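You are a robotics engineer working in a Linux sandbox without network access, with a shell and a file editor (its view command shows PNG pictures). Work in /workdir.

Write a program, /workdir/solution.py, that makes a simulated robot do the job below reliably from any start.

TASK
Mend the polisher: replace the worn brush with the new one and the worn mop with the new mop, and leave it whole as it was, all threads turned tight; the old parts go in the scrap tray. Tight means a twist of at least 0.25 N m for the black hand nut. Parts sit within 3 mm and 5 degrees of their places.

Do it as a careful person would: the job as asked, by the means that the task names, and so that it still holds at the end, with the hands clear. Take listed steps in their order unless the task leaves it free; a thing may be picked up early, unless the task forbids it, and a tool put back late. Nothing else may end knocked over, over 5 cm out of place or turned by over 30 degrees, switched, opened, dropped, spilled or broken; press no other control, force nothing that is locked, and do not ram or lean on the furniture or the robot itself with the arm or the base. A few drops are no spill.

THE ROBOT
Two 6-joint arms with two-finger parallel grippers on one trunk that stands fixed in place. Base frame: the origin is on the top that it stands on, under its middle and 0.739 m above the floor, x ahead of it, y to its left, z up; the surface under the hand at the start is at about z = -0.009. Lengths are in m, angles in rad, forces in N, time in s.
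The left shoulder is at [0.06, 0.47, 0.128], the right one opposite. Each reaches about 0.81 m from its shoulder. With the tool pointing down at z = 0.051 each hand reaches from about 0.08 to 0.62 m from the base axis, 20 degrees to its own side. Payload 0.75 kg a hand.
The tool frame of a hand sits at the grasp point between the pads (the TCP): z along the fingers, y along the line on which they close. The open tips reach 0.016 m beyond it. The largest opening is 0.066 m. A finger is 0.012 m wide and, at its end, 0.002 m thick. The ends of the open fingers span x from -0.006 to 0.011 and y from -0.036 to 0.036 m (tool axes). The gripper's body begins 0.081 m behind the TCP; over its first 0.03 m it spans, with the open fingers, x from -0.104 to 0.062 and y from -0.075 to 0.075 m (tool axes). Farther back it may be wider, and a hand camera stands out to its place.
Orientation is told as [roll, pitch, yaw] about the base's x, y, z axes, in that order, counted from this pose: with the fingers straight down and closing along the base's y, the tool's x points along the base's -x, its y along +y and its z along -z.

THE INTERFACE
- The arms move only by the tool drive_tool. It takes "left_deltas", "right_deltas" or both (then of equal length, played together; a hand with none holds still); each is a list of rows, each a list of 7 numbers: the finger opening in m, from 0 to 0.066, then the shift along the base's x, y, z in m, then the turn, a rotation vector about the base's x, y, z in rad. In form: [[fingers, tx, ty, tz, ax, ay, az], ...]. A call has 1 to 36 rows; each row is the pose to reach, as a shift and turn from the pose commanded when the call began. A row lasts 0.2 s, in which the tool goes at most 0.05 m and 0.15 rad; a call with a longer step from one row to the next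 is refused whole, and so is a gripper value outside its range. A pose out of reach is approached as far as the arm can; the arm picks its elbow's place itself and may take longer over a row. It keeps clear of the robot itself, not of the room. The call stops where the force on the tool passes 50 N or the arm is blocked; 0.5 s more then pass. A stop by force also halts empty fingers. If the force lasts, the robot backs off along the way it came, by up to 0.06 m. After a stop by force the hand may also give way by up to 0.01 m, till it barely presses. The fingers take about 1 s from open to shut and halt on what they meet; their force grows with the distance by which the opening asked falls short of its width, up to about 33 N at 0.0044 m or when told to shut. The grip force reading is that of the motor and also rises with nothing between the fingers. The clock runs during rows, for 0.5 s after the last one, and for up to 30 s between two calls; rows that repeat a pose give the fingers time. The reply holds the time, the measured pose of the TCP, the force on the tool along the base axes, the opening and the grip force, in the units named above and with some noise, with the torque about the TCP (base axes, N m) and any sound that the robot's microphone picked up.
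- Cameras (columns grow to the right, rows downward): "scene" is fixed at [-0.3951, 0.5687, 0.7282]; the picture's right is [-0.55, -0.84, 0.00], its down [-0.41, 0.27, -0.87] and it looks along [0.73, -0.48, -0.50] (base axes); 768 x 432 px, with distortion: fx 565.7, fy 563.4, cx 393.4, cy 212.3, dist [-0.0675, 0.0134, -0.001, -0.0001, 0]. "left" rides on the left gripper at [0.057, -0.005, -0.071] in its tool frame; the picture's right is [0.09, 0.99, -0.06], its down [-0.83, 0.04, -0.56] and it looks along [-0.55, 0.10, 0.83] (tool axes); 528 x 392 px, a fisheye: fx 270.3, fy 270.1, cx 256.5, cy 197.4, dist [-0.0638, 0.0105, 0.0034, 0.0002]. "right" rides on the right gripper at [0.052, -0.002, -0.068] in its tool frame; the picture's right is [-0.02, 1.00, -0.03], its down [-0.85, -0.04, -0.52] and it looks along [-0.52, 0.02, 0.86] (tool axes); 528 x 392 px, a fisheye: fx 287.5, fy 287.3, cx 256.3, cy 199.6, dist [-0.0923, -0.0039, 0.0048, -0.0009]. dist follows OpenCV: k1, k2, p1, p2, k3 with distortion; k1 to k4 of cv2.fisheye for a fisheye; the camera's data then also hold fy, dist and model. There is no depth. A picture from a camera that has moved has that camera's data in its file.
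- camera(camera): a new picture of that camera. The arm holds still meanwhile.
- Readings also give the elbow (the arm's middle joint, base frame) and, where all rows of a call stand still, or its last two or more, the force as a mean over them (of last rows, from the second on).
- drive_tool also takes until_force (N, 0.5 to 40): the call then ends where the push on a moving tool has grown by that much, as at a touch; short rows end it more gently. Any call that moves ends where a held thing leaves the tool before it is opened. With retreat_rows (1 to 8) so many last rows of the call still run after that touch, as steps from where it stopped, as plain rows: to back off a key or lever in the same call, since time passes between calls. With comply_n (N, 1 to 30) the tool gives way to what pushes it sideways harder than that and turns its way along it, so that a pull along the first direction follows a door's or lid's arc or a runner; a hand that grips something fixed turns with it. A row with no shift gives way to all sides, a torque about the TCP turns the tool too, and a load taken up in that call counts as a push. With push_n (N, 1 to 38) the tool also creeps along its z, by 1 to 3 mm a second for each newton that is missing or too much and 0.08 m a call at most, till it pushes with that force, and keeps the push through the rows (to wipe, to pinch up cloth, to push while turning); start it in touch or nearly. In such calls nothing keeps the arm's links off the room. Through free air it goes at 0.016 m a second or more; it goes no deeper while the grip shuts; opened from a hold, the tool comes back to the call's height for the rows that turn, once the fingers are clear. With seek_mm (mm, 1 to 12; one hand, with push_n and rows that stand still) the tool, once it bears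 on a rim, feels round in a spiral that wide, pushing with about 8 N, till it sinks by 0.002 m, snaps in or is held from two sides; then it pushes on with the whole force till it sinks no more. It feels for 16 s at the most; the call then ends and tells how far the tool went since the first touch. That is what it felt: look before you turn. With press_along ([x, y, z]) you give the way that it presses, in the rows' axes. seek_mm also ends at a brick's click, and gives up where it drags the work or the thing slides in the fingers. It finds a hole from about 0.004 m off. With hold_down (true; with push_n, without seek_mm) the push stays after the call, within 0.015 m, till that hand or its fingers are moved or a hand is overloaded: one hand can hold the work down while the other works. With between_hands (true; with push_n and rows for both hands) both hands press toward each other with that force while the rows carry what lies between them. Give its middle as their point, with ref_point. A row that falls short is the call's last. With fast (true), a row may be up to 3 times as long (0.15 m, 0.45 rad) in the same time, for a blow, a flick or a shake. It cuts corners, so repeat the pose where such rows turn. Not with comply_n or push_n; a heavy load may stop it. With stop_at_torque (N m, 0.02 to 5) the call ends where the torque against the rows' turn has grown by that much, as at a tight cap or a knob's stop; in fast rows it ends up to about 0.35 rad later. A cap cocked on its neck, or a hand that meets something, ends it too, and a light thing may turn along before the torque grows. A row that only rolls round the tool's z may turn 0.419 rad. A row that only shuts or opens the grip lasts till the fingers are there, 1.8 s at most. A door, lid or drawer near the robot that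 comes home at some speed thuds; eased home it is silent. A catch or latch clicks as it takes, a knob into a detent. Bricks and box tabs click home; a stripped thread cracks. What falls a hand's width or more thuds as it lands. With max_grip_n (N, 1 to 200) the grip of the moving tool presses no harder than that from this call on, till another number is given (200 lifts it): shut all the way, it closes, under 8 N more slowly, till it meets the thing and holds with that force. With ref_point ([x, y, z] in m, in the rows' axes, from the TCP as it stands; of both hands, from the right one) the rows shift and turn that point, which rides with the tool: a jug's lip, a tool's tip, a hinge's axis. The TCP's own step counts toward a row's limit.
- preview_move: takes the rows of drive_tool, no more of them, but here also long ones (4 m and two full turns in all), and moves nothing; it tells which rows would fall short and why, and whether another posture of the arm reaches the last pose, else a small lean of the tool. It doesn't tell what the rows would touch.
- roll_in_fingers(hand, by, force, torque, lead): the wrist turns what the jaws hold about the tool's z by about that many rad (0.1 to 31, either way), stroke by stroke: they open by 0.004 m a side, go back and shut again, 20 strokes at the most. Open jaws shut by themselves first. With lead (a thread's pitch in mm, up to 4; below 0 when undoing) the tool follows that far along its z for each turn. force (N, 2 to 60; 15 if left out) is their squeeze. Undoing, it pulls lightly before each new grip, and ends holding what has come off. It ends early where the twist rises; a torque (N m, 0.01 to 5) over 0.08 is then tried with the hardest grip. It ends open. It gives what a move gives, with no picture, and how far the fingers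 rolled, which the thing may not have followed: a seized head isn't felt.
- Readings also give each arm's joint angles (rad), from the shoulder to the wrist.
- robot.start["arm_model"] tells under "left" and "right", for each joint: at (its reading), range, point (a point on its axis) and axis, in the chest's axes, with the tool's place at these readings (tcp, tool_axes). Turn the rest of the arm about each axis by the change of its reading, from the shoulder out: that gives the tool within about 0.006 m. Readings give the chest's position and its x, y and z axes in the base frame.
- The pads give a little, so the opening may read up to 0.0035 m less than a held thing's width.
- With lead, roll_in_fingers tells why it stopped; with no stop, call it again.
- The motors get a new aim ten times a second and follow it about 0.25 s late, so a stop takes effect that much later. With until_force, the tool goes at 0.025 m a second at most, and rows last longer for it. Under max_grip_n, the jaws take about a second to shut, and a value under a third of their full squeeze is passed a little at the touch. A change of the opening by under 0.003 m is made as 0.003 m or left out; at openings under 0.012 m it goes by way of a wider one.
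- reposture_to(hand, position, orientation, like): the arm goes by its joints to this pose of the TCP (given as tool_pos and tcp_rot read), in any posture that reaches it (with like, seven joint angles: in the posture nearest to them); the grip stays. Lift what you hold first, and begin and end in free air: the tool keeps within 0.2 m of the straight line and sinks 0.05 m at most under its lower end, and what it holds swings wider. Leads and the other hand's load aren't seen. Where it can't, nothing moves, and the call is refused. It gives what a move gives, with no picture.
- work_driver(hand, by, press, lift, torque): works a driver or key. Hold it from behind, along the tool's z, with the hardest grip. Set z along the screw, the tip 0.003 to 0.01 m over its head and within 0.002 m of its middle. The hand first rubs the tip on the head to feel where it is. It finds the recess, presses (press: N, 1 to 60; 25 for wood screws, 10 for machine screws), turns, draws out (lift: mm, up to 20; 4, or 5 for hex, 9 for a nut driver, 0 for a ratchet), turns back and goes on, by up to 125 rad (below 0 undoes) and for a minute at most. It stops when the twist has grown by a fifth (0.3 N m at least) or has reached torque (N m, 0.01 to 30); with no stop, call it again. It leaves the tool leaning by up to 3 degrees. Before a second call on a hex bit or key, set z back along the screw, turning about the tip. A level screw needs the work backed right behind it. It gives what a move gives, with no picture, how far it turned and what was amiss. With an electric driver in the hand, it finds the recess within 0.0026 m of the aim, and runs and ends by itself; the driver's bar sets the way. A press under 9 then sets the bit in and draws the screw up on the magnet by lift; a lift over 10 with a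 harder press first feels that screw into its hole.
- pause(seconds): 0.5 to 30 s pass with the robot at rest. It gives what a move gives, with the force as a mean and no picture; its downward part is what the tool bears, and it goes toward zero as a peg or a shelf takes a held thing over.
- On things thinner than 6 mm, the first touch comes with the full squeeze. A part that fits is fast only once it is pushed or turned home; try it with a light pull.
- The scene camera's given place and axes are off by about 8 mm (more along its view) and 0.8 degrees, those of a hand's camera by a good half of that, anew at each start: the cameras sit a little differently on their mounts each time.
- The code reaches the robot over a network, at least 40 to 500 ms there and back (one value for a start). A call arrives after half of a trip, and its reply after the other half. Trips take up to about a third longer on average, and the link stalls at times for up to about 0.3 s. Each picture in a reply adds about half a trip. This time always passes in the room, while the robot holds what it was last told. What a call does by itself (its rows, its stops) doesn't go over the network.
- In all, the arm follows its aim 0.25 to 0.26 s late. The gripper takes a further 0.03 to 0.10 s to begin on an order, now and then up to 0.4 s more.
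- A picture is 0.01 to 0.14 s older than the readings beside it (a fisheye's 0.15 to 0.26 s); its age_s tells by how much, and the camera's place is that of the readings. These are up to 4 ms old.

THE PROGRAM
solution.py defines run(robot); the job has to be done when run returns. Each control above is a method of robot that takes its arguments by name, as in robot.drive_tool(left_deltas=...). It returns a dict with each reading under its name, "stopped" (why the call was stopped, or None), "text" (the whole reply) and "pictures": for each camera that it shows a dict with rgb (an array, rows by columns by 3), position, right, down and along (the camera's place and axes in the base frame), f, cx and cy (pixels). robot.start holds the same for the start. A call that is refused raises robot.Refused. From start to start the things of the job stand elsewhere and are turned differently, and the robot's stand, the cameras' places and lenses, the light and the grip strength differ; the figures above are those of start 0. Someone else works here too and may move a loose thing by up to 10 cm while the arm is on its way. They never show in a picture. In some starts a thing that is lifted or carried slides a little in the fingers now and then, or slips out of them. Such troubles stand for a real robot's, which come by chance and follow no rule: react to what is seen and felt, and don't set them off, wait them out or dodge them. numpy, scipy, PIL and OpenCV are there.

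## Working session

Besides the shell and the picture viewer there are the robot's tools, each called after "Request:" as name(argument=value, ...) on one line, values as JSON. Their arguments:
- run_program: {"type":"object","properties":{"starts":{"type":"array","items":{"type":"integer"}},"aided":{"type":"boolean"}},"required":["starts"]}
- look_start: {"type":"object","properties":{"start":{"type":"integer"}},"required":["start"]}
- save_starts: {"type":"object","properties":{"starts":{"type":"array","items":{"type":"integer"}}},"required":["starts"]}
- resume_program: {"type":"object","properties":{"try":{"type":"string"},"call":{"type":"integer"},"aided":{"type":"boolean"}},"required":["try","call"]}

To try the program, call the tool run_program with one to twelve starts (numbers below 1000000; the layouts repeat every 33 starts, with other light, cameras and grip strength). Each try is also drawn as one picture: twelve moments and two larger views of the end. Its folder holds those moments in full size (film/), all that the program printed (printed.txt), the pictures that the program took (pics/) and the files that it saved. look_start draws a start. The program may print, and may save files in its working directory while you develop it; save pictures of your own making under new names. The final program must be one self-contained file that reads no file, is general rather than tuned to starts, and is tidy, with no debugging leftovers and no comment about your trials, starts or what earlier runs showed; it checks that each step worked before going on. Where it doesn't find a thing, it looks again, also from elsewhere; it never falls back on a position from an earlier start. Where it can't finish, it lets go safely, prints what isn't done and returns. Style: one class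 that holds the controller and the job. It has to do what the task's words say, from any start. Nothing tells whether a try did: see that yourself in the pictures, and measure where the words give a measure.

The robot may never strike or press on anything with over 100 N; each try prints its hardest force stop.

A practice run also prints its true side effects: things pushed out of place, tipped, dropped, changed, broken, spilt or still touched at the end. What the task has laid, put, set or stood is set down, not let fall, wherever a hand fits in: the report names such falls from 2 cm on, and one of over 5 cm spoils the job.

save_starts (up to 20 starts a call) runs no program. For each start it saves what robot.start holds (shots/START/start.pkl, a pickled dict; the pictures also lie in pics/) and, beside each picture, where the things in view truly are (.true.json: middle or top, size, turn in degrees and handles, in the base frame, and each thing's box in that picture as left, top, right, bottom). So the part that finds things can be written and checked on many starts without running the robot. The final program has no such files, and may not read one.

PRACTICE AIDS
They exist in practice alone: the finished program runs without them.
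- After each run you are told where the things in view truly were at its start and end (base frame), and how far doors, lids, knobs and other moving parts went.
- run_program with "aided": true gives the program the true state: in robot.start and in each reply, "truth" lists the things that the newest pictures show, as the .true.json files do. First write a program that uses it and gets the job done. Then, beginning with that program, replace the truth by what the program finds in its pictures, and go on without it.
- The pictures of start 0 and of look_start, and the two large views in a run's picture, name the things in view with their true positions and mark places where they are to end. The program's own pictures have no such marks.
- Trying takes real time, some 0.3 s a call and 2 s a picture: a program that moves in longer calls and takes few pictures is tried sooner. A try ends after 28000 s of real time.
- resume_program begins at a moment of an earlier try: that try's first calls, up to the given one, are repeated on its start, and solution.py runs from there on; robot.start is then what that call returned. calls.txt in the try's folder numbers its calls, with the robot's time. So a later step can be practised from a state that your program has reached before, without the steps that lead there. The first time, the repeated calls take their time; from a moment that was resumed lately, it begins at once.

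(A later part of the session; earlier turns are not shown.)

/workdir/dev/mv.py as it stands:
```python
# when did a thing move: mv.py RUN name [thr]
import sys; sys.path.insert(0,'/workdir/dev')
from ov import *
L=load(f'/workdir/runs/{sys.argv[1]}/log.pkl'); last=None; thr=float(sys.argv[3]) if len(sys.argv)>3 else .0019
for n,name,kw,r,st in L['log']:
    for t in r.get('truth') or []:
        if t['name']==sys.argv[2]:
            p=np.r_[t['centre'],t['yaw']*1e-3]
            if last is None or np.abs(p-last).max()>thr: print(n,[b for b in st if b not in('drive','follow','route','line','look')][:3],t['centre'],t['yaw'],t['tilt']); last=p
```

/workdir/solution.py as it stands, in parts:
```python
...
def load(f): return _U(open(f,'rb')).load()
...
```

Request:
run_program(starts=[62,63,56,59,35,36,47,33,34,40,46,50], aided=true)

```text
start 62: the program ran to its end; ended at 1330 s after 1035 calls; force stops 0; side effects: none; picture: runs/031_start62/film.png
truly, at the start (base frame, m): black disc brush middle [0.348, 0.009, 0.092], turned -88.0 degrees; new brush middle [0.262, 0.152, 0.016], turned 143.0 degrees; new mop middle [0.235, 0.305, 0.014], turned 9.0 degrees; steel flange middle [0.348, 0.009, 0.173], turned -88.0 degrees; black hand nut middle [0.348, 0.009, 0.188], turned 3.0 degrees; worn brush middle [0.348, 0.009, 0.124], turned -88.0 degrees; worn mop middle [0.348, 0.009, 0.153], turned -88.0 degrees; scrap top [0.342, -0.273, 0.004], turned 95.0 degrees; shoe polisher middle [0.348, 0.009, 0.096], turned -88.0 degrees; polisher work board middle [0.338, 0.009, -0.004], turned -88.0 degrees; scrap tray middle [0.342, -0.273, 0.014], turned 95.0 degrees
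truly, at the end (base frame, m): black disc brush middle [0.336, 0.026, 0.092], turned -109.0 degrees; new brush middle [0.336, 0.027, 0.124], turned -7.0 degrees; new mop middle [0.336, 0.026, 0.153], turned -161.0 degrees; steel flange middle [0.336, 0.026, 0.173], turned 92.0 degrees; black hand nut middle [0.336, 0.026, 0.187], turned -36.0 degrees; worn brush middle [0.308, -0.275, 0.02], turned -120.0 degrees; worn mop middle [0.408, -0.269, 0.018], turned -123.0 degrees; scrap top [0.343, -0.272, 0.004], turned 95.0 degrees; scrap tray middle [0.343, -0.272, 0.014], turned 95.0 degrees; polisher leaflet middle [0.582, 0.334, 0.124], turned -89.0 degrees; shoe polisher middle [0.336, 0.026, 0.096], turned -104.0 degrees
Trouble: the nut isn't on the spindle.
The polisher is mended.

start 63: the program ran to its end; ended at 1223 s after 831 calls; force stops 3, the hardest at 60 N; side effects: none; picture: runs/031_start63/film.png
truly, at the start (base frame, m): black disc brush middle [0.332, -0.008, 0.094], turned -89.0 degrees; new brush middle [0.291, 0.187, 0.017], turned -123.0 degrees; new mop middle [0.242, 0.44, 0.007], turned 11.0 degrees; steel flange middle [0.332, -0.008, 0.176], turned -89.0 degrees; black hand nut middle [0.332, -0.008, 0.191], turned -80.0 degrees; worn brush middle [0.332, -0.008, 0.126], turned -89.0 degrees; worn mop middle [0.332, -0.008, 0.156], turned -89.0 degrees; scrap top [0.333, -0.302, 0.006], turned 97.0 degrees; shoe polisher middle [0.332, -0.008, 0.098], turned -89.0 degrees; scrap tray middle [0.333, -0.302, 0.017], turned 97.0 degrees; polisher work board middle [0.322, -0.008, -0.003], turned -89.0 degrees; polisher leaflet middle [0.569, 0.299, 0.125], turned -89.0 degrees
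truly, at the end (base frame, m): black disc brush middle [0.332, -0.006, 0.094], turned -89.0 degrees; new brush middle [0.332, -0.006, 0.126], turned -175.0 degrees; new mop middle [0.332, -0.006, 0.155], turned -82.0 degrees; steel flange middle [0.332, -0.006, 0.175], turned -93.0 degrees; black hand nut middle [0.465, 0.158, 0.008], turned 124.0 degrees; worn brush middle [0.335, -0.264, 0.022], turned -120.0 degrees; worn mop middle [0.413, -0.287, 0.02], turned -138.0 degrees; scrap top [0.331, -0.296, 0.006], turned 99.0 degrees; scrap tray middle [0.331, -0.296, 0.017], turned 99.0 degrees; polisher leaflet middle [0.571, 0.299, 0.125], turned -89.0 degrees
Trouble: the fingers didn't get the hand nut.
Trouble: the hand nut isn't on the spindle.
Trouble: stopped in row 6 (right hand): the force on the tool passed its limit at 50 N (the readings are from after the stop); the commanded pose is now the measured one.
Trouble: the fingers don't get down round the hand nut.
Trouble: the fingers don't get down round the hand nut.
Trouble: stopped in row 2 (right hand): the force on the tool passed its limit at 60 N (the readings are from after the stop); the commanded pose is now the measured one.
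Trouble: stopped in row 6 (right hand): the force on the tool passed its limit at 50 N (the readings are from after the stop); the commanded pose is now the measured one.
Trouble: the fingers don't get down round the hand nut.
Not done: screw the hand nut on tight.

start 56: the program ran to its end; ended at 1407 s after 933 calls; force stops 0; side effects: none; picture: runs/031_start56/film.png
truly, at the start (base frame, m): black disc brush middle [0.345, 0.011, 0.095], turned -94.0 degrees; new brush middle [0.251, 0.239, 0.016], turned -43.0 degrees; new mop middle [0.383, 0.46, 0.006], turned -118.0 degrees; steel flange middle [0.345, 0.011, 0.178], turned -94.0 degrees; black hand nut middle [0.345, 0.011, 0.193], turned -94.0 degrees; worn brush middle [0.345, 0.011, 0.128], turned -94.0 degrees; worn mop middle [0.345, 0.011, 0.158], turned -94.0 degrees; scrap top [0.376, -0.261, 0.004], turned 101.0 degrees; shoe polisher middle [0.345, 0.011, 0.099], turned -94.0 degrees; polisher work board middle [0.35, 0.018, -0.005], turned -86.0 degrees; scrap tray middle [0.376, -0.261, 0.014], turned 101.0 degrees
truly, at the end (base frame, m): black disc brush middle [0.339, 0.019, 0.095], turned -103.0 degrees; new brush middle [0.34, 0.02, 0.127], turned -99.0 degrees; new mop middle [0.339, 0.02, 0.158], turned 136.0 degrees; steel flange middle [0.339, 0.019, 0.178], turned 17.0 degrees; black hand nut middle [0.34, 0.019, 0.193], turned -24.0 degrees; worn brush middle [0.333, -0.276, 0.02], turned -123.0 degrees; worn mop middle [0.436, -0.246, 0.018], turned -127.0 degrees; scrap top [0.377, -0.259, 0.004], turned 101.0 degrees; scrap tray middle [0.377, -0.259, 0.014], turned 101.0 degrees; polisher leaflet middle [0.593, 0.355, 0.124], turned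 -88.0 degrees; shoe polisher middle [0.34, 0.019, 0.099], turned -102.0 degrees
The polisher is mended.

start 59: the program ran to its end; ended at 1066 s after 758 calls; force stops 0; side effects: none; picture: runs/031_start59/film.png
truly, at the start (base frame, m): black disc brush middle [0.338, -0.068, 0.098], turned -95.0 degrees; new brush middle [0.277, 0.132, 0.018], turned 26.0 degrees; new mop middle [0.397, 0.4, 0.008], turned 77.0 degrees; steel flange middle [0.338, -0.068, 0.183], turned -95.0 degrees; black hand nut middle [0.338, -0.068, 0.201], turned 127.0 degrees; worn brush middle [0.338, -0.068, 0.131], turned -95.0 degrees; worn mop middle [0.338, -0.068, 0.163], turned -95.0 degrees; scrap top [0.307, -0.351, 0.006], turned 87.0 degrees; shoe polisher middle [0.338, -0.068, 0.102], turned -95.0 degrees; polisher work board middle [0.322, -0.054, -0.003], turned -93.0 degrees; scrap tray middle [0.307, -0.351, 0.017], turned 87.0 degrees; polisher leaflet middle [0.594, 0.285, 0.126], turned -93.0 degrees
truly, at the end (base frame, m): black disc brush middle [0.337, -0.068, 0.098], turned -95.0 degrees; new brush middle [0.338, -0.068, 0.131], turned -24.0 degrees; new mop middle [0.337, -0.068, 0.162], turned -20.0 degrees; steel flange middle [0.337, -0.068, 0.183], turned -100.0 degrees; black hand nut middle [0.337, -0.068, 0.198], turned -67.0 degrees; worn brush middle [0.256, -0.346, 0.023], turned -121.0 degrees; worn mop middle [0.359, -0.351, 0.021], turned -130.0 degrees; scrap top [0.307, -0.351, 0.006], turned 87.0 degrees; scrap tray middle [0.307, -0.351, 0.017], turned 87.0 degrees; polisher leaflet middle [0.594, 0.285, 0.126], turned -93.0 degrees; shoe polisher middle [0.337, -0.068, 0.102], turned -96.0 degrees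; polisher work board middle [0.322, -0.054, -0.003], turned -93.0 degrees
The polisher is mended.

start 35: the program ran to its end; ended at 947 s after 731 calls; force stops 0; side effects: none; picture: runs/031_start35/film.png
truly, at the start (base frame, m): black disc brush middle [0.353, -0.103, 0.092], turned -95.0 degrees; new brush middle [0.358, 0.103, 0.016], turned -99.0 degrees; new mop middle [0.233, 0.201, 0.01], turned 104.0 degrees; steel flange middle [0.353, -0.103, 0.173], turned -95.0 degrees; black hand nut middle [0.353, -0.103, 0.19], turned -85.0 degrees; worn brush middle [0.353, -0.103, 0.124], turned -95.0 degrees; worn mop middle [0.353, -0.103, 0.153], turned -95.0 degrees; scrap top [0.312, -0.375, 0.004], turned 94.0 degrees; shoe polisher middle [0.353, -0.103, 0.096], turned -95.0 degrees; scrap tray middle [0.312, -0.375, 0.013], turned 94.0 degrees; polisher work board middle [0.344, -0.102, -0.005], turned -95.0 degrees
truly, at the end (base frame, m): black disc brush middle [0.354, -0.104, 0.092], turned -96.0 degrees; new brush middle [0.354, -0.104, 0.124], turned -151.0 degrees; new mop middle [0.354, -0.104, 0.153], turned 49.0 degrees; steel flange middle [0.354, -0.104, 0.173], turned -98.0 degrees; black hand nut middle [0.354, -0.104, 0.188], turned -93.0 degrees; worn brush middle [0.257, -0.379, 0.02], turned -21.0 degrees; worn mop middle [0.361, -0.373, 0.018], turned -129.0 degrees; scrap top [0.313, -0.375, 0.004], turned 94.0 degrees; scrap tray middle [0.313, -0.375, 0.013], turned 94.0 degrees; shoe polisher middle [0.354, -0.104, 0.096], turned -95.0 degrees; polisher work board middle [0.345, -0.103, -0.005], turned -95.0 degrees; polisher leaflet middle [0.639, 0.195, 0.123], turned -96.0 degrees
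The polisher is mended.

start 36: the program ran to its end; ended at 946 s after 723 calls; force stops 0; side effects: none; picture: runs/031_start36/film.png
truly, at the start (base frame, m): black disc brush middle [0.374, -0.118, 0.098], turned -82.0 degrees; new brush middle [0.29, 0.093, 0.019], turned 167.0 degrees; new mop middle [0.461, 0.296, 0.016], turned 174.0 degrees; steel flange middle [0.374, -0.118, 0.182], turned -82.0 degrees; black hand nut middle [0.374, -0.118, 0.197], turned -82.0 degrees; worn brush middle [0.374, -0.118, 0.131], turned -82.0 degrees; worn mop middle [0.374, -0.118, 0.162], turned -82.0 degrees; scrap top [0.349, -0.405, 0.006], turned -99.0 degrees; shoe polisher middle [0.374, -0.118, 0.102], turned -82.0 degrees; polisher work board middle [0.351, -0.097, -0.002], turned -92.0 degrees; scrap tray middle [0.349, -0.405, 0.016], turned -99.0 degrees
truly, at the end (base frame, m): black disc brush middle [0.374, -0.118, 0.098], turned -83.0 degrees; new brush middle [0.374, -0.118, 0.131], turned 115.0 degrees; new mop middle [0.374, -0.118, 0.161], turned 87.0 degrees; steel flange middle [0.374, -0.118, 0.182], turned -83.0 degrees; black hand nut middle [0.374, -0.118, 0.197], turned -38.0 degrees; worn brush middle [0.304, -0.398, 0.022], turned -116.0 degrees; worn mop middle [0.407, -0.407, 0.02], turned -121.0 degrees; scrap top [0.349, -0.405, 0.006], turned -99.0 degrees; scrap tray middle [0.349, -0.405, 0.016], turned -99.0 degrees; shoe polisher middle [0.374, -0.118, 0.102], turned -83.0 degrees; polisher work board middle [0.351, -0.097, -0.002], turned -92.0 degrees; polisher leaflet middle [0.628, 0.186, 0.126], turned -92.0 degrees
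The polisher is mended.

start 47: the program ran to its end; ended at 1095 s after 839 calls; force stops 0; side effects: none; picture: runs/031_start47/film.png
truly, at the start (base frame, m): black disc brush middle [0.356, -0.103, 0.096], turned -94.0 degrees; new brush middle [0.301, 0.039, 0.019], turned -79.0 degrees; new mop middle [0.282, 0.221, 0.017], turned 65.0 degrees; steel flange middle [0.356, -0.103, 0.177], turned -94.0 degrees; black hand nut middle [0.356, -0.103, 0.194], turned 54.0 degrees; worn brush middle [0.356, -0.103, 0.128], turned -94.0 degrees; worn mop middle [0.356, -0.103, 0.158], turned -94.0 degrees; scrap top [0.319, -0.411, 0.008], turned 87.0 degrees; shoe polisher middle [0.356, -0.103, 0.1], turned -94.0 degrees; polisher work board middle [0.347, -0.102, -0.001], turned -94.0 degrees; scrap tray middle [0.319, -0.411, 0.018], turned 87.0 degrees
truly, at the end (base frame, m): black disc brush middle [0.357, -0.102, 0.096], turned -95.0 degrees; new brush middle [0.357, -0.102, 0.128], turned -125.0 degrees; new mop middle [0.357, -0.102, 0.157], turned 11.0 degrees; steel flange middle [0.357, -0.102, 0.177], turned -101.0 degrees; black hand nut middle [0.357, -0.102, 0.192], turned -24.0 degrees; worn brush middle [0.278, -0.403, 0.023], turned -136.0 degrees; worn mop middle [0.381, -0.41, 0.022], turned -136.0 degrees; scrap top [0.32, -0.41, 0.008], turned 87.0 degrees; scrap tray middle [0.32, -0.41, 0.018], turned 87.0 degrees; shoe polisher middle [0.357, -0.102, 0.1], turned -95.0 degrees; polisher work board middle [0.347, -0.102, -0.001], turned -94.0 degrees; polisher leaflet middle [0.629, 0.184, 0.128], turned -95.0 degrees
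Trouble: the new mop slipped out of the fingers.
Trouble: the fingers didn't get the hand nut.
The polisher is mended.

start 33: the program ran to its end; ended at 1135 s after 806 calls; force stops 1, the hardest at 50 N; side effects: none; picture: runs/031_start33/film.png
truly, at the start (base frame, m): black disc brush middle [0.338, 0.01, 0.101], turned -84.0 degrees; new brush middle [0.255, 0.159, 0.018], turned 169.0 degrees; new mop middle [0.221, 0.411, 0.01], turned -98.0 degrees; steel flange middle [0.338, 0.01, 0.19], turned -84.0 degrees; black hand nut middle [0.338, 0.01, 0.206], turned 2.0 degrees; worn brush middle [0.338, 0.01, 0.136], turned -84.0 degrees; worn mop middle [0.338, 0.01, 0.169], turned -84.0 degrees; scrap top [0.364, -0.294, 0.004], turned 99.0 degrees; shoe polisher middle [0.338, 0.01, 0.106], turned -84.0 degrees; scrap tray middle [0.364, -0.294, 0.015], turned 99.0 degrees; polisher work board middle [0.333, 0.002, -0.004], turned -84.0 degrees; polisher leaflet middle [0.559, 0.319, 0.124], turned -86.0 degrees
truly, at the end (base frame, m): black disc brush middle [0.338, 0.011, 0.101], turned -84.0 degrees; new brush middle [0.338, 0.011, 0.136], turned 140.0 degrees; new mop middle [0.338, 0.011, 0.168], turned -177.0 degrees; steel flange middle [0.338, 0.011, 0.19], turned -75.0 degrees; black hand nut middle [0.338, 0.011, 0.206], turned -20.0 degrees; worn brush middle [0.315, -0.3, 0.022], turned -111.0 degrees; worn mop middle [0.418, -0.285, 0.02], turned -117.0 degrees; scrap top [0.365, -0.293, 0.004], turned 99.0 degrees; scrap tray middle [0.365, -0.293, 0.015], turned 99.0 degrees; polisher leaflet middle [0.559, 0.319, 0.124], turned -86.0 degrees; shoe polisher middle [0.338, 0.011, 0.106], turned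 -84.0 degrees
Trouble: stopped in row 1 (left hand): the force on the tool passed its limit at 50 N (the readings are from after the stop); the commanded pose is now the measured one.
The polisher is mended.

start 34: the program ran to its end; ended at 1164 s after 787 calls; force stops 0; side effects: none; picture: runs/031_start34/film.png
truly, at the start (base frame, m): black disc brush middle [0.375, -0.036, 0.099], turned -91.0 degrees; new brush middle [0.292, 0.317, 0.022], turned 133.0 degrees; new mop middle [0.218, 0.175, 0.016], turned 38.0 degrees; steel flange middle [0.375, -0.036, 0.181], turned -91.0 degrees; black hand nut middle [0.375, -0.036, 0.196], turned -91.0 degrees; worn brush middle [0.375, -0.036, 0.131], turned -91.0 degrees; worn mop middle [0.375, -0.036, 0.161], turned -91.0 degrees; scrap top [0.338, -0.331, 0.01], turned 86.0 degrees; scrap tray middle [0.338, -0.331, 0.021], turned 86.0 degrees; shoe polisher middle [0.375, -0.036, 0.103], turned -91.0 degrees; polisher work board middle [0.355, -0.017, 0.002], turned -94.0 degrees
truly, at the end (base frame, m): black disc brush middle [0.376, -0.035, 0.099], turned -92.0 degrees; new brush middle [0.376, -0.035, 0.131], turned 52.0 degrees; new mop middle [0.376, -0.035, 0.161], turned -6.0 degrees; steel flange middle [0.376, -0.035, 0.181], turned -106.0 degrees; black hand nut middle [0.376, -0.035, 0.196], turned -78.0 degrees; worn brush middle [0.292, -0.324, 0.026], turned -111.0 degrees; worn mop middle [0.395, -0.331, 0.025], turned -123.0 degrees; scrap top [0.338, -0.331, 0.01], turned 86.0 degrees; scrap tray middle [0.338, -0.331, 0.021], turned 86.0 degrees; polisher leaflet middle [0.637, 0.282, 0.13], turned -96.0 degrees; shoe polisher middle [0.376, -0.035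, 0.103], turned -91.0 degrees
Trouble: the fingers didn't get the hand nut.
Trouble: stopped in row 6 (right hand): the held thing left the tool; the commanded pose is now the measured one.
Trouble: stopped in row 1 (right hand): the held thing left the tool; the commanded pose is now the measured one.
The polisher is mended.

start 40: the program ran to its end; ended at 1036 s after 770 calls; force stops 0; side effects: none; picture: runs/031_start40/film.png
truly, at the start (base frame, m): black disc brush middle [0.377, -0.035, 0.096], turned -96.0 degrees; new brush middle [0.334, 0.186, 0.018], turned -169.0 degrees; new mop middle [0.276, 0.291, 0.016], turned 2.0 degrees; steel flange middle [0.377, -0.035, 0.179], turned -96.0 degrees; black hand nut middle [0.377, -0.035, 0.197], turned -29.0 degrees; worn brush middle [0.377, -0.035, 0.129], turned -96.0 degrees; worn mop middle [0.377, -0.035, 0.159], turned -96.0 degrees; scrap top [0.367, -0.324, 0.006], turned 79.0 degrees; scrap tray middle [0.367, -0.324, 0.016], turned 79.0 degrees
truly, at the end (base frame, m): black disc brush middle [0.376, -0.035, 0.096], turned -96.0 degrees; new brush middle [0.376, -0.035, 0.129], turned 124.0 degrees; new mop middle [0.376, -0.036, 0.159], turned -62.0 degrees; steel flange middle [0.376, -0.035, 0.179], turned -103.0 degrees; black hand nut middle [0.376, -0.035, 0.194], turned -13.0 degrees; worn brush middle [0.313, -0.312, 0.022], turned -118.0 degrees; worn mop middle [0.415, -0.336, 0.02], turned -130.0 degrees; scrap top [0.366, -0.325, 0.006], turned 79.0 degrees; scrap tray middle [0.366, -0.325, 0.016], turned 79.0 degrees; polisher leaflet middle [0.632, 0.263, 0.126], turned -89.0 degrees; shoe polisher middle [0.376, -0.035, 0.1], turned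 -96.0 degrees
Trouble: the new brush slipped out of the fingers.
The polisher is mended.

start 46: the program ran to its end; ended at 1355 s after 803 calls; force stops 0; side effects: none; picture: runs/031_start46/film.png
truly, at the start (base frame, m): black disc brush middle [0.357, -0.046, 0.103], turned -82.0 degrees; new brush middle [0.297, 0.09, 0.023], turned 128.0 degrees; new mop middle [0.383, 0.4, 0.012], turned -31.0 degrees; steel flange middle [0.357, -0.046, 0.189], turned -82.0 degrees; black hand nut middle [0.357, -0.046, 0.204], turned -82.0 degrees; worn brush middle [0.357, -0.046, 0.137], turned -82.0 degrees; worn mop middle [0.357, -0.046, 0.168], turned -82.0 degrees; scrap top [0.381, -0.35, 0.01], turned 92.0 degrees; scrap tray middle [0.381, -0.35, 0.02], turned 92.0 degrees; shoe polisher middle [0.357, -0.046, 0.108], turned -82.0 degrees; polisher work board middle [0.358, -0.055, 0.001], turned -87.0 degrees
truly, at the end (base frame, m): black disc brush middle [0.356, -0.044, 0.103], turned -84.0 degrees; new brush middle [0.357, -0.044, 0.137], turned 79.0 degrees; new mop middle [0.357, -0.044, 0.168], turned -126.0 degrees; steel flange middle [0.357, -0.044, 0.189], turned -84.0 degrees; black hand nut middle [0.357, -0.044, 0.204], turned -28.0 degrees; worn brush middle [0.334, -0.353, 0.027], turned -116.0 degrees; worn mop middle [0.435, -0.354, 0.025], turned -125.0 degrees; scrap top [0.382, -0.35, 0.01], turned 92.0 degrees; scrap tray middle [0.382, -0.35, 0.02], turned 92.0 degrees; polisher leaflet middle [0.599, 0.279, 0.13], turned -85.0 degrees; shoe polisher middle [0.357, -0.044, 0.108], turned -84.0 degrees; polisher work board middle [0.359, -0.055, 0.001], turned -87.0 degrees
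Trouble: the new mop slipped out of the fingers.
The polisher is mended.

start 50: the program ran to its end; ended at 1407 s after 1062 calls; force stops 0; side effects: none; picture: runs/031_start50/film.png
truly, at the start (base frame, m): black disc brush middle [0.339, 0.018, 0.107], turned -66.0 degrees; new brush middle [0.288, 0.148, 0.024], turned 78.0 degrees; new mop middle [0.201, 0.33, 0.022], turned -18.0 degrees; steel flange middle [0.339, 0.018, 0.196], turned -66.0 degrees; black hand nut middle [0.339, 0.018, 0.212], turned -66.0 degrees; worn brush middle [0.339, 0.018, 0.142], turned -66.0 degrees; worn mop middle [0.339, 0.018, 0.175], turned -66.0 degrees; scrap top [0.351, -0.31, 0.01], turned 95.0 degrees; scrap tray middle [0.351, -0.31, 0.02], turned 95.0 degrees; shoe polisher middle [0.339, 0.018, 0.112], turned -66.0 degrees; polisher work board middle [0.324, -0.002, 0.002], turned -85.0 degrees
truly, at the end (base frame, m): black disc brush middle [0.341, 0.02, 0.107], turned -66.0 degrees; new brush middle [0.34, 0.02, 0.142], turned 35.0 degrees; new mop middle [0.341, 0.02, 0.174], turned -81.0 degrees; steel flange middle [0.34, 0.019, 0.196], turned -63.0 degrees; black hand nut middle [0.34, 0.02, 0.212], turned 31.0 degrees; worn brush middle [0.304, -0.313, 0.028], turned -65.0 degrees; worn mop middle [0.405, -0.304, 0.026], turned -100.0 degrees; scrap top [0.352, -0.308, 0.01], turned 95.0 degrees; scrap tray middle [0.352, -0.308, 0.02], turned 95.0 degrees; polisher leaflet middle [0.552, 0.314, 0.13], turned -85.0 degrees; shoe polisher middle [0.34, 0.02, 0.112], turned -66.0 degrees
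Trouble: the new brush doesn't go down the spindle.
Trouble: stopped in row 7 (right hand): the held thing left the tool; the commanded pose is now the measured one.
The polisher is mended.
```

```bash
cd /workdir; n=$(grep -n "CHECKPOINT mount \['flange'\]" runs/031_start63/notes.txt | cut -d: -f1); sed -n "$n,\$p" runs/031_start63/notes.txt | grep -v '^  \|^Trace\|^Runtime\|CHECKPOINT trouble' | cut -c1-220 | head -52
```

```text
537 797.0 CHECKPOINT mount ['flange'] 06:37:19
543 806.4 lying hand nut [ 0.116  -0.1801  0.0104  0.      0.    ] 0.69 [0.0598] ([0.115, -0.179, 0.001], [-0.007, 0.01], -72.0, 0)
543 806.4 twin flange [ 0.1159 -0.1795  0.009  -0.      0.    ] 0.23 [0.0562] ([0.332, -0.006, 0.175], [0.17, 0.181], -93.0, 0)
549 814.9 grasp p [ 0.1161 -0.1781  0.009 ] e [-0.3 -0.1 -2. ] [-0.5  0.3  0.2] F [0.3 1.3 3.9] T [-0.28  0.07  0.01] gap 0.047 [0.091, -0.088, 0.001] [-0.007, 0.01] -75.0 0
550 816.5 TROUBLE the fingers didn't get the hand nut
564 839.5 stack [ 0.3349 -0.0073  0.1937  0.9463] [(4, 0.59, 0.0), (5, 0.36, 0.36)] rise nan
570 849.0 lying hand nut [ 0.1163 -0.1584  0.003   0.      0.    ] 0.12 [-0.0089] ([0.091, -0.088, 0.001], [-0.007, 0.01], -75.0, 0)
570 849.0 lying hand nut [ 0.0926 -0.0892  0.0102 -0.     -0.    ] 0.79 [0.0594] ([0.091, -0.088, 0.001], [-0.007, 0.01], -75.0, 0)
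576 857.2 lying hand nut [ 0.093  -0.0889  0.0101  0.     -0.    ] 0.69 [0.0559] ([0.091, -0.088, 0.001], [-0.007, 0.01], -75.0, 0)
576 857.2 twin flange [ 0.0931 -0.0887  0.0098 -0.     -0.    ] 0.3 [0.0546] ([0.332, -0.006, 0.175], [0.17, 0.181], -93.0, 0)
583 866.9 grasp p [ 0.0919 -0.0862  0.0106] e [-1.3  0.5 -0.1] [ 0.1  0.1 -0. ] F [ 0.  -0.8  2.8] T [ 0.08 -0.1   0.03] gap 0.047 [0.091, -0.088, 0.001] [-0.007, 0.01] -75.0 0
586 869.5 inhand hand nut [  -0.4   -0.1    0.3    0.    -0.  -176.7] [0.6867] ([0.091, -0.085, 0.016], [0.007, 0.025], -75.0, 0)
587 873.9 CHECKPOINT over spindle 06:38:25
588 873.9 inhand hand nut [   0.7   -0.1   -0.5   -0.     0.  -169. ] [0.6167] ([0.332, -0.007, 0.229], [0.22, 0.238], -101.0, 1)
595 883.3 lower 4.3 [0.1 0.1] p [ 0.3361 -0.0051  0.2109] F [12.7 22.2  6.8] T [-0.28  0.08 -0.04] gap 0.0324 [0.332, -0.006, 0.203] [0.194, 0.212] -100.0 0
596 884.4 lower 0.7 [0.7 0. ] p [ 0.3367 -0.0051  0.2073] F [13.4 21.4  7.5] T [-0.3   0.08 -0.02] gap 0.0324 [0.333, -0.006, 0.199] [0.19, 0.208] -100.0 0
597 885.6 lower -0.3 [ 0.2 -0. ] p [ 0.3361 -0.0053  0.2063] F [11.7 19.7  9. ] T [-0.55  0.09 -0.08] gap 0.0324 [0.332, -0.006, 0.198] [0.189, 0.207] -100.0 0
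601 889.2 released hand nut [-4.8 -3.2 -1.6 80. ] risen 15.0 [0.2507] ([0.465, 0.158, 0.008], [-0.011, 0.027], 124.0, 151)
603 893.0 released hand nut [ 1.6 -3.2 -8.  80. ] risen 13.1 [0.2507] ([0.465, 0.158, 0.008], [-0.011, 0.027], 124.0, 151)
610 901.3 stack [ 0.3347 -0.0073  0.1934  0.9463] [(4, 0.63, 0.0), (5, 0.41, 0.41)] rise nan
610 901.3 TROUBLE the hand nut isn't on the spindle
624 922.5 stack [ 0.3347 -0.0071  0.1928  0.9463] [(4, 0.62, 0.0), (5, 0.37, 0.37)] rise nan
630 931.6 lying hand nut [ 0.0841 -0.0642  0.0032  0.179   0.0152] 0.14 [-0.0137] ([0.465, 0.158, 0.008], [-0.011, 0.027], 124.0, 151)
630 931.6 lying hand nut [-0.0286  0.0394  0.0079 -0.     -0.    ] 0.19 [0.0402] ([0.465, 0.158, 0.008], [-0.011, 0.027], 124.0, 151)
636 941.1 lying hand nut [ 0.3927 -0.2946  0.0272  0.     -0.    ] 0.71 [-0.9042] ([0.465, 0.158, 0.008], [-0.011, 0.027], 124.0, 151)
642 952.3 lying hand nut [ 0.2982 -0.3162  0.0141 -0.     -0.    ] 0.61 [-0.233] ([0.465, 0.158, 0.008], [-0.011, 0.027], 124.0, 151)
648 963.5 lying hand nut [ 0.2886 -0.3072  0.0195 -0.0766 -0.1923] 0.37 [-0.1897] ([0.465, 0.158, 0.008], [-0.011, 0.027], 124.0, 151)
648 963.5 twin flange [ 0.2866 -0.2992  0.0223  0.     -0.    ] 0.27 [-0.2056] ([0.332, -0.006, 0.176], [0.17, 0.181], -93.0, 0)
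655 973.8 STOP stopped in row 6 (right hand): the force on the tool passed its limit at 50 N (the readings are from after the stop); the commanded pose is now the measured one ['drive', 'follow', 'follow', 'route', 'line
655 973.8 TROUBLE stopped in row 6 (right hand): the force on the tool passed its limit at 50 N (the readings are from after the stop); the commanded pose is now the measured one
671 995.8 stack [ 0.3346 -0.0073  0.1937  0.9463] [(4, 0.6, 0.0), (5, 0.38, 0.38)] rise nan
677 1005.2 lying hand nut [ 0.3138 -0.2994  0.0211  0.     -0.    ] 0.39 [-0.1915] ([0.465, 0.158, 0.008], [-0.011, 0.027], 124.0, 151)
677 1005.2 twin flange [ 0.3125 -0.2976  0.0211  0.1338 -0.1622] 0.28 [-0.2012] ([0.332, -0.006, 0.175], [0.17, 0.181], -93.0, 0)
688 1019.6 grasp p [ 0.3213 -0.2943  0.0412] e [ 5.7  3.9 19.5] [ 1.  -1.3 -0. ] F [-4.3 -3.9 34.6] T [-0.21  0.5   0.02] gap 0.0468 [0.465, 0.158, 0.008] [-0.011, 0.027] 124.0 151
688 1019.6 TROUBLE the fingers don't get down round the hand nut
702 1039.4 stack [ 0.3345 -0.0073  0.1933  0.9463] [(4, 0.58, 0.0), (5, 0.4, 0.4)] rise nan
708 1048.7 lying hand nut [ 0.313  -0.2821  0.0208  0.1242 -0.2492] 0.42 [-0.2137] ([0.465, 0.158, 0.008], [-0.011, 0.027], 124.0, 151)
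708 1048.7 twin flange [ 0.3189 -0.2911  0.0207  0.1142 -0.1967] 0.29 [-0.2009] ([0.332, -0.006, 0.175], [0.17, 0.181], -93.0, 0)
723 1069.2 grasp p [ 0.3216 -0.2753  0.0429] e [ 7.   5.6 21. ] [ 1.2  0.6 -5.1] F [-3.2 -2.5 27. ] T [0.21 0.6  0.03] gap 0.0468 [0.465, 0.158, 0.008] [-0.011, 0.027] 124.0 151
723 1069.2 TROUBLE the fingers don't get down round the hand nut
737 1090.2 stack [ 0.3345 -0.0072  0.1935  0.9463] [(4, 0.61, 0.0), (5, 0.41, 0.41)] rise nan
743 1099.6 lying hand nut [ 0.3219 -0.2725  0.0173  0.0813 -0.2452] 0.42 [-0.2161] ([0.465, 0.158, 0.008], [-0.011, 0.027], 124.0, 151)
743 1099.6 twin flange [ 0.3281 -0.2818  0.0174  0.1892 -0.1108] 0.28 [-0.2124] ([0.332, -0.006, 0.175], [0.17, 0.181], -93.0, 0)
757 1118.3 STOP stopped in row 2 (right hand): the force on the tool passed its limit at 60 N (the readings are from after the stop); the commanded pose is now the measured one ['drive', 'centre', 'reach_down', 'grasp', 
757 1118.3 TROUBLE stopped in row 2 (right hand): the force on the tool passed its limit at 60 N (the readings are from after the stop); the commanded pose is now the measured one
773 1140.3 stack [ 0.3346 -0.0073  0.1934  0.9463] [(4, 0.6, 0.0), (5, 0.41, 0.41)] rise nan
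779 1149.7 lying hand nut [ 0.3194 -0.2678  0.015   0.132  -0.1838] 0.4 [-0.2149] ([0.465, 0.158, 0.008], [-0.011, 0.027], 124.0, 151)
779 1149.7 twin flange [ 0.3232 -0.2781  0.0198  0.0894 -0.2191] 0.25 [-0.2255] ([0.332, -0.006, 0.175], [0.17, 0.181], -93.0, 0)
785 1158.7 STOP stopped in row 6 (right hand): the force on the tool passed its limit at 50 N (the readings are from after the stop); the commanded pose is now the measured one ['drive', 'follow', 'follow', 'route', 'lin
785 1158.7 TROUBLE stopped in row 6 (right hand): the force on the tool passed its limit at 50 N (the readings are from after the stop); the commanded pose is now the measured one
801 1180.7 stack [ 0.3345 -0.0072  0.1935  0.9463] [(4, 0.65, 0.0), (5, 0.44, 0.44)] rise nan
807 1190.1 lying hand nut [ 0.3341 -0.2631  0.0214  0.0996 -0.2966] 0.45 [-0.219] ([0.465, 0.158, 0.008], [-0.011, 0.027], 124.0, 151)
```

```bash
cd /workdir && cat > dev/raw.py <<'E'
import sys; sys.path.insert(0,'/workdir')
from solution import *
L=load(f'runs/{sys.argv[1]}/log.pkl'); th=sys.argv[4] if len(sys.argv)>4 else 'black hand nut'
for n,name,kw,rep,st in L['log']:
    if int(sys.argv[2])<=n<=int(sys.argv[3]) and name!='camera':
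        s='left' if 'left_deltas' in kw or kw.get('hand')=='left' else 'right'; rows=kw.get(s+'_deltas',[[0]*7]); t={x['name']:x for x in rep.get('truth') or []}.get(th)
        print(n,rep['t'],[b for b in st if b not in('drive','follow','route','line','look')][0],len(rows),(np.array(rows[-1])*1e3).round().astype(int).tolist(),rep[s+'_tool_pos'],'F',rep[s+'_wrist_force'],rep[s+'_finger_gap'],rep[s+'_grip_force'],t and (t['centre'],t['tilt']),[l[:60] for l in rep['text'].split('\n') if not l.startswith(('left','right','chest','t:'))])
E
python dev/raw.py 031_start63 592 601; python - <<'E'
import sys; sys.path.insert(0,'/workdir')
from solution import *
L=load('runs/031_start63/log.pkl')
cv2.imwrite('m1.png',np.hstack([v['rgb'][...,::-1] for v in L['views'] if v['n'] in (588,601)]))
E
```

```text
592 879.7 centre 2 [0, 0, 0, 0, -2, 1, 0] [0.334, -0.0072, 0.216] F [4.4, 7.5, -1.4] 0.0324 32.9 ([0.332, -0.007, 0.206], 0) []
593 880.9 centre 2 [0, -1, 1, 0, 4, -3, 2] [0.3335, -0.0071, 0.216] F [2.4, 4.3, -2.6] 0.0324 33.0 ([0.332, -0.007, 0.206], 0) []
594 882.1 centre 2 [0, 0, 1, 0, 3, -2, 0] [0.3339, -0.0064, 0.2188] F [-1.8, -4.7, -7.3] 0.0324 32.6 ([0.332, -0.006, 0.208], 0) []
595 883.3 shift 2 [0, 0, 0, -3, -1, 0, 0] [0.334, -0.0063, 0.2132] F [12.7, 22.2, 6.8] 0.0324 33.5 ([0.332, -0.006, 0.203], 0) []
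596 884.4 shift 2 [0, 0, 0, -4, 0, 0, 0] [0.3345, -0.0063, 0.2097] F [13.4, 21.4, 7.5] 0.0324 32.9 ([0.333, -0.006, 0.199], 0) []
597 885.6 shift 2 [0, 0, 0, -4, 0, 0, 0] [0.3342, -0.0063, 0.2086] F [11.7, 19.7, 9.0] 0.0324 33.1 ([0.332, -0.006, 0.198], 0) []
598 886.7 bear 1 [0, 2, 3, 6, 14, -9, 1] [0.3344, -0.006, 0.2131] F [-6.8, -10.4, -8.2] 0.0324 33.0 ([0.333, -0.006, 0.203], 0) []
599 887.9 set_fingers 1 [46, 0, 0, 0, 0, 0, 0] [0.3353, -0.0045, 0.2197] F [-6.3, -10.8, -7.0] 0.0466 0.1 ([0.467, 0.156, 0.016], 153) []
600 889.2 shift 3 [46, 1, 1, 11, -9, 5, 1] [0.3348, -0.0051, 0.2345] F [-9.9, -17.1, -9.4] 0.0466 0.0 ([0.465, 0.158, 0.008], 151) []
```

View /workdir/m1.png

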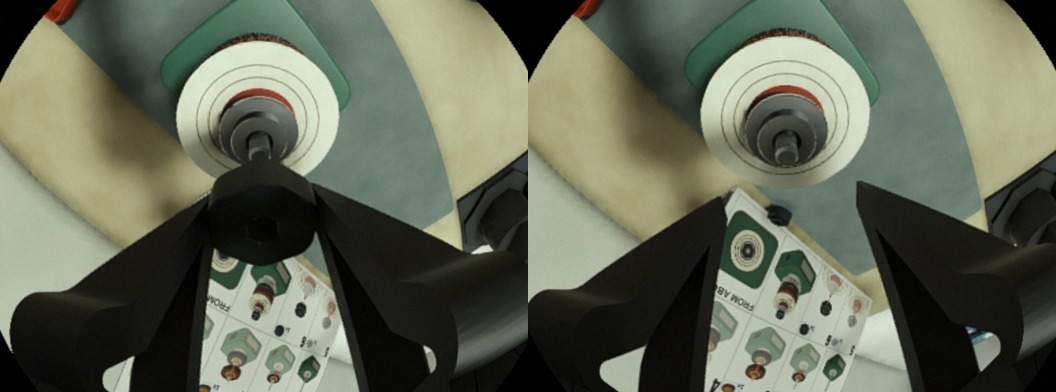

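```bash
cd /workdir; for r in 031_start62 031_start56; do python dev/mv.py $r 'black disc brush' | cut -c1-120; grep -E " stroke " runs/$r/notes.txt | awk '$4>0{print $1,$4,"tw",$6,"rise",$10,"pol",$12,$14,$15,$16,$17}' | tr '\n' ';' | sed 's/ F;/;/g'; echo; done; python dev/raw.py 031_start62 $(python dev/mv.py 031_start62 'black disc brush' | sed -n 2p | awk '{print $1-9,$1+3}')
```

```text
1 ['command_pose', 'survey', 'attempt'] [0.348, 0.009, 0.092] -88.0 0
747 ['roll', 'stroke', 'run_nut_down'] [0.347, 0.012, 0.092] -90.0 0
773 ['roll', 'stroke', 'run_nut_down'] [0.335, 0.02, 0.095] -104.0 3
775 ['set_fingers', 'stroke', 'run_nut_down'] [0.336, 0.025, 0.092] -105.0 0
811 ['roll', 'stroke', 'run_nut_down'] [0.336, 0.025, 0.092] -107.0 0
868 ['roll', 'stroke', 'run_nut_down'] [0.336, 0.026, 0.092] -109.0 0
685 1.33 tw 0.06 rise 7.4 pol -88.0 [0.3495 0.0131 0.1966];696 1.33 tw 0.00 rise 7.4 pol -88.0 [0.352 0.0143 0.1911];712 1.33 tw -0.00 rise 7.0 pol -88.0 [0.35 0.0133 0.1959];723 1.33 tw 0.01 rise 6.7 pol -88.0 [0.3512 0.0142 0.1906];736 1.33 tw 0.08 rise 6.3 pol -88.0 [0.3482 0.0121 0.1984];747 5.80 tw 0.04 rise 6.1 pol -90.0 [0.3468 0.0143 0.1905];762 5.80 tw 0.00 rise 4.5 pol -90.0 [0.3467 0.0142 0.1974];773 5.80 tw 0.00 rise 2.8 pol -103.0 [0.3375 0.0302 0.1918];811 5.80 tw 0.01 rise 2.8 pol -103.0 [0.3411 0.0236 0.1883];822 2.70 tw -0.04 rise 2.2 pol -103.0 [0.3376 0.0284 0.1879];833 2.70 tw 0.05 rise 1.6 pol -103.0 [0.3365 0.0277 0.1896];844 2.70 tw 0.02 rise 0.8 pol -103.0 [0.3361 0.0269 0.1964];855 2.70 tw 0.04 rise 0.4 pol -103.0 [0.3374 0.0274 0.1903];868 2.70 tw -0.14 rise -0.1 pol -103.0 [0.3359 0.0288 0.1878];910 2.70 tw 0.18 rise -0.3 pol -103.0 [0.3369 0.0279 0.1891];924 2.70 tw -0.01 rise -0.9 pol -103.0 [0.3357 0.0287 0.192 ];962 2.70 tw -0.21 rise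 -0.9 pol -103.0 [0.3369 0.0275 0.1883];
1 ['command_pose', 'survey', 'attempt'] [0.345, 0.011, 0.095] -94.0 0
165 ['shift', 'lifts_off', 'unscrew_nut'] [0.343, 0.012, 0.095] -96.0 0
182 ['shift', 'lifts_off', 'unscrew_nut'] [0.342, 0.014, 0.095] -98.0 0
257 ['shift', 'lifts_off', 'unscrew_nut'] [0.339, 0.017, 0.095] -101.0 0
810 ['roll', 'stroke', 'run_nut_down'] [0.339, 0.018, 0.095] -103.0 0
713 1.22 tw 0.08 rise 9.0 pol -102.0 [0.3362 0.0205 0.204 ];723 1.22 tw 0.01 rise 8.8 pol -102.0 [0.3381 0.0216 0.2007];736 1.22 tw 0.09 rise 8.6 pol -102.0 [0.3357 0.0197 0.2065];744 1.22 tw 0.07 rise 8.5 pol -102.0 [0.3368 0.0204 0.2051];755 1.22 tw 0.11 rise 8.2 pol -102.0 [0.3371 0.0212 0.2 ];770 1.22 tw 0.06 rise 7.8 pol -102.0 [0.3353 0.0194 0.2086];779 5.80 tw 0.06 rise 7.5 pol -102.0 [0.3356 0.0201 0.2005];791 5.80 tw 0.09 rise 6.1 pol -102.0 [0.3356 0.0211 0.197 ];801 5.80 tw 0.04 rise 5.0 pol -102.0 [0.3352 0.0198 0.2043];810 5.80 tw 0.03 rise 3.8 pol -102.0 [0.3357 0.0208 0.1921];820 2.70 tw 0.06 rise 2.3 pol -102.0 [0.3359 0.0198 0.2037];828 2.70 tw 0.04 rise 2.1 pol -102.0 [0.3356 0.0203 0.2008];836 2.70 tw 0.14 rise 1.1 pol -102.0 [0.3358 0.0212 0.193 ];847 2.70 tw 0.03 rise 1.2 pol -102.0 [0.3352 0.0202 0.203 ];856 2.70 tw 0.05 rise 0.4 pol -102.0 [0.3357 0.02 0.2059];866 2.70 tw -0.21 rise -0.1 pol -102.0 [0.335 0.0194 0.2094];
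738 945.2 set_fingers 1 [56, 0, 0, 0, 0, 0, 0] [0.3505, 0.0075, 0.1979] F [4.6, 7.2, 3.8] 0.0564 0.1 ([0.348, 0.01, 0.194], 0) []
739 946.4 roll 3 [56, 0, 0, 0, -72, -94, 658] [0.3503, 0.0076, 0.198] F [-4.1, -5.2, -3.8] 0.0564 0.1 ([0.348, 0.01, 0.194], 0) []
741 947.5 shift 2 [56, 0, 1, -3, -14, 9, -1] [0.3502, 0.0078, 0.1993] F [-8.2, -14.5, -6.3] 0.0564 0.1 ([0.348, 0.01, 0.194], 0) []
742 948.5 centre 2 [56, 2, 0, 0, 6, -3, -2] [0.3514, 0.0083, 0.1988] F [-11.6, -19.0, -9.1] 0.0564 0.0 ([0.348, 0.01, 0.194], 0) []
743 949.4 shift 2 [56, 0, 0, 0, -9, 5, 0] [0.3512, 0.0083, 0.2] F [-11.5, -19.3, -8.7] 0.0564 0.0 ([0.348, 0.01, 0.194], 0) []
744 951.8 roll 9 [56, 0, 0, 0, -283, -358, 2864] [0.3526, 0.0085, 0.1993] F [-11.6, -18.4, -7.7] 0.0564 0.0 ([0.348, 0.01, 0.194], 0) []
745 954.4 set_fingers 1 [0, 0, 0, 0, 0, 0, 0] [0.352, 0.0099, 0.1979] F [-7.6, -12.5, -2.0] 0.0321 9.9 ([0.348, 0.01, 0.194], 0) []
746 955.2 bear 1 [0, 1, 3, -5, -3, -2, -4] [0.352, 0.0099, 0.1979] F [-7.9, -14.6, -0.1] 0.0321 9.7 ([0.348, 0.01, 0.194], 0) []
747 959.1 roll 16 [0, 0, 0, 0, -48, -58, 478] [0.3491, 0.0099, 0.19] F [-9.2, -15.0, -0.4] 0.0289 9.7 ([0.347, 0.012, 0.193], 0) []
748 959.9 bear 1 [0, -4, -2, 1, -13, 5, 10] [0.3491, 0.0099, 0.1898] F [11.1, 18.9, 10.2] 0.0289 9.8 ([0.347, 0.012, 0.193], 0) []
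749 961.7 set_fingers 1 [56, 0, 0, 0, 0, 0, 0] [0.3493, 0.0098, 0.1899] F [7.1, 10.5, 4.9] 0.0558 0.0 ([0.347, 0.012, 0.193], 0) []
750 964.1 roll 9 [56, 0, 0, 0, -273, -314, 2870] [0.3493, 0.0109, 0.1883] F [10.6, 18.1, 6.3] 0.0558 0.0 ([0.347, 0.012, 0.193], 0) []
```

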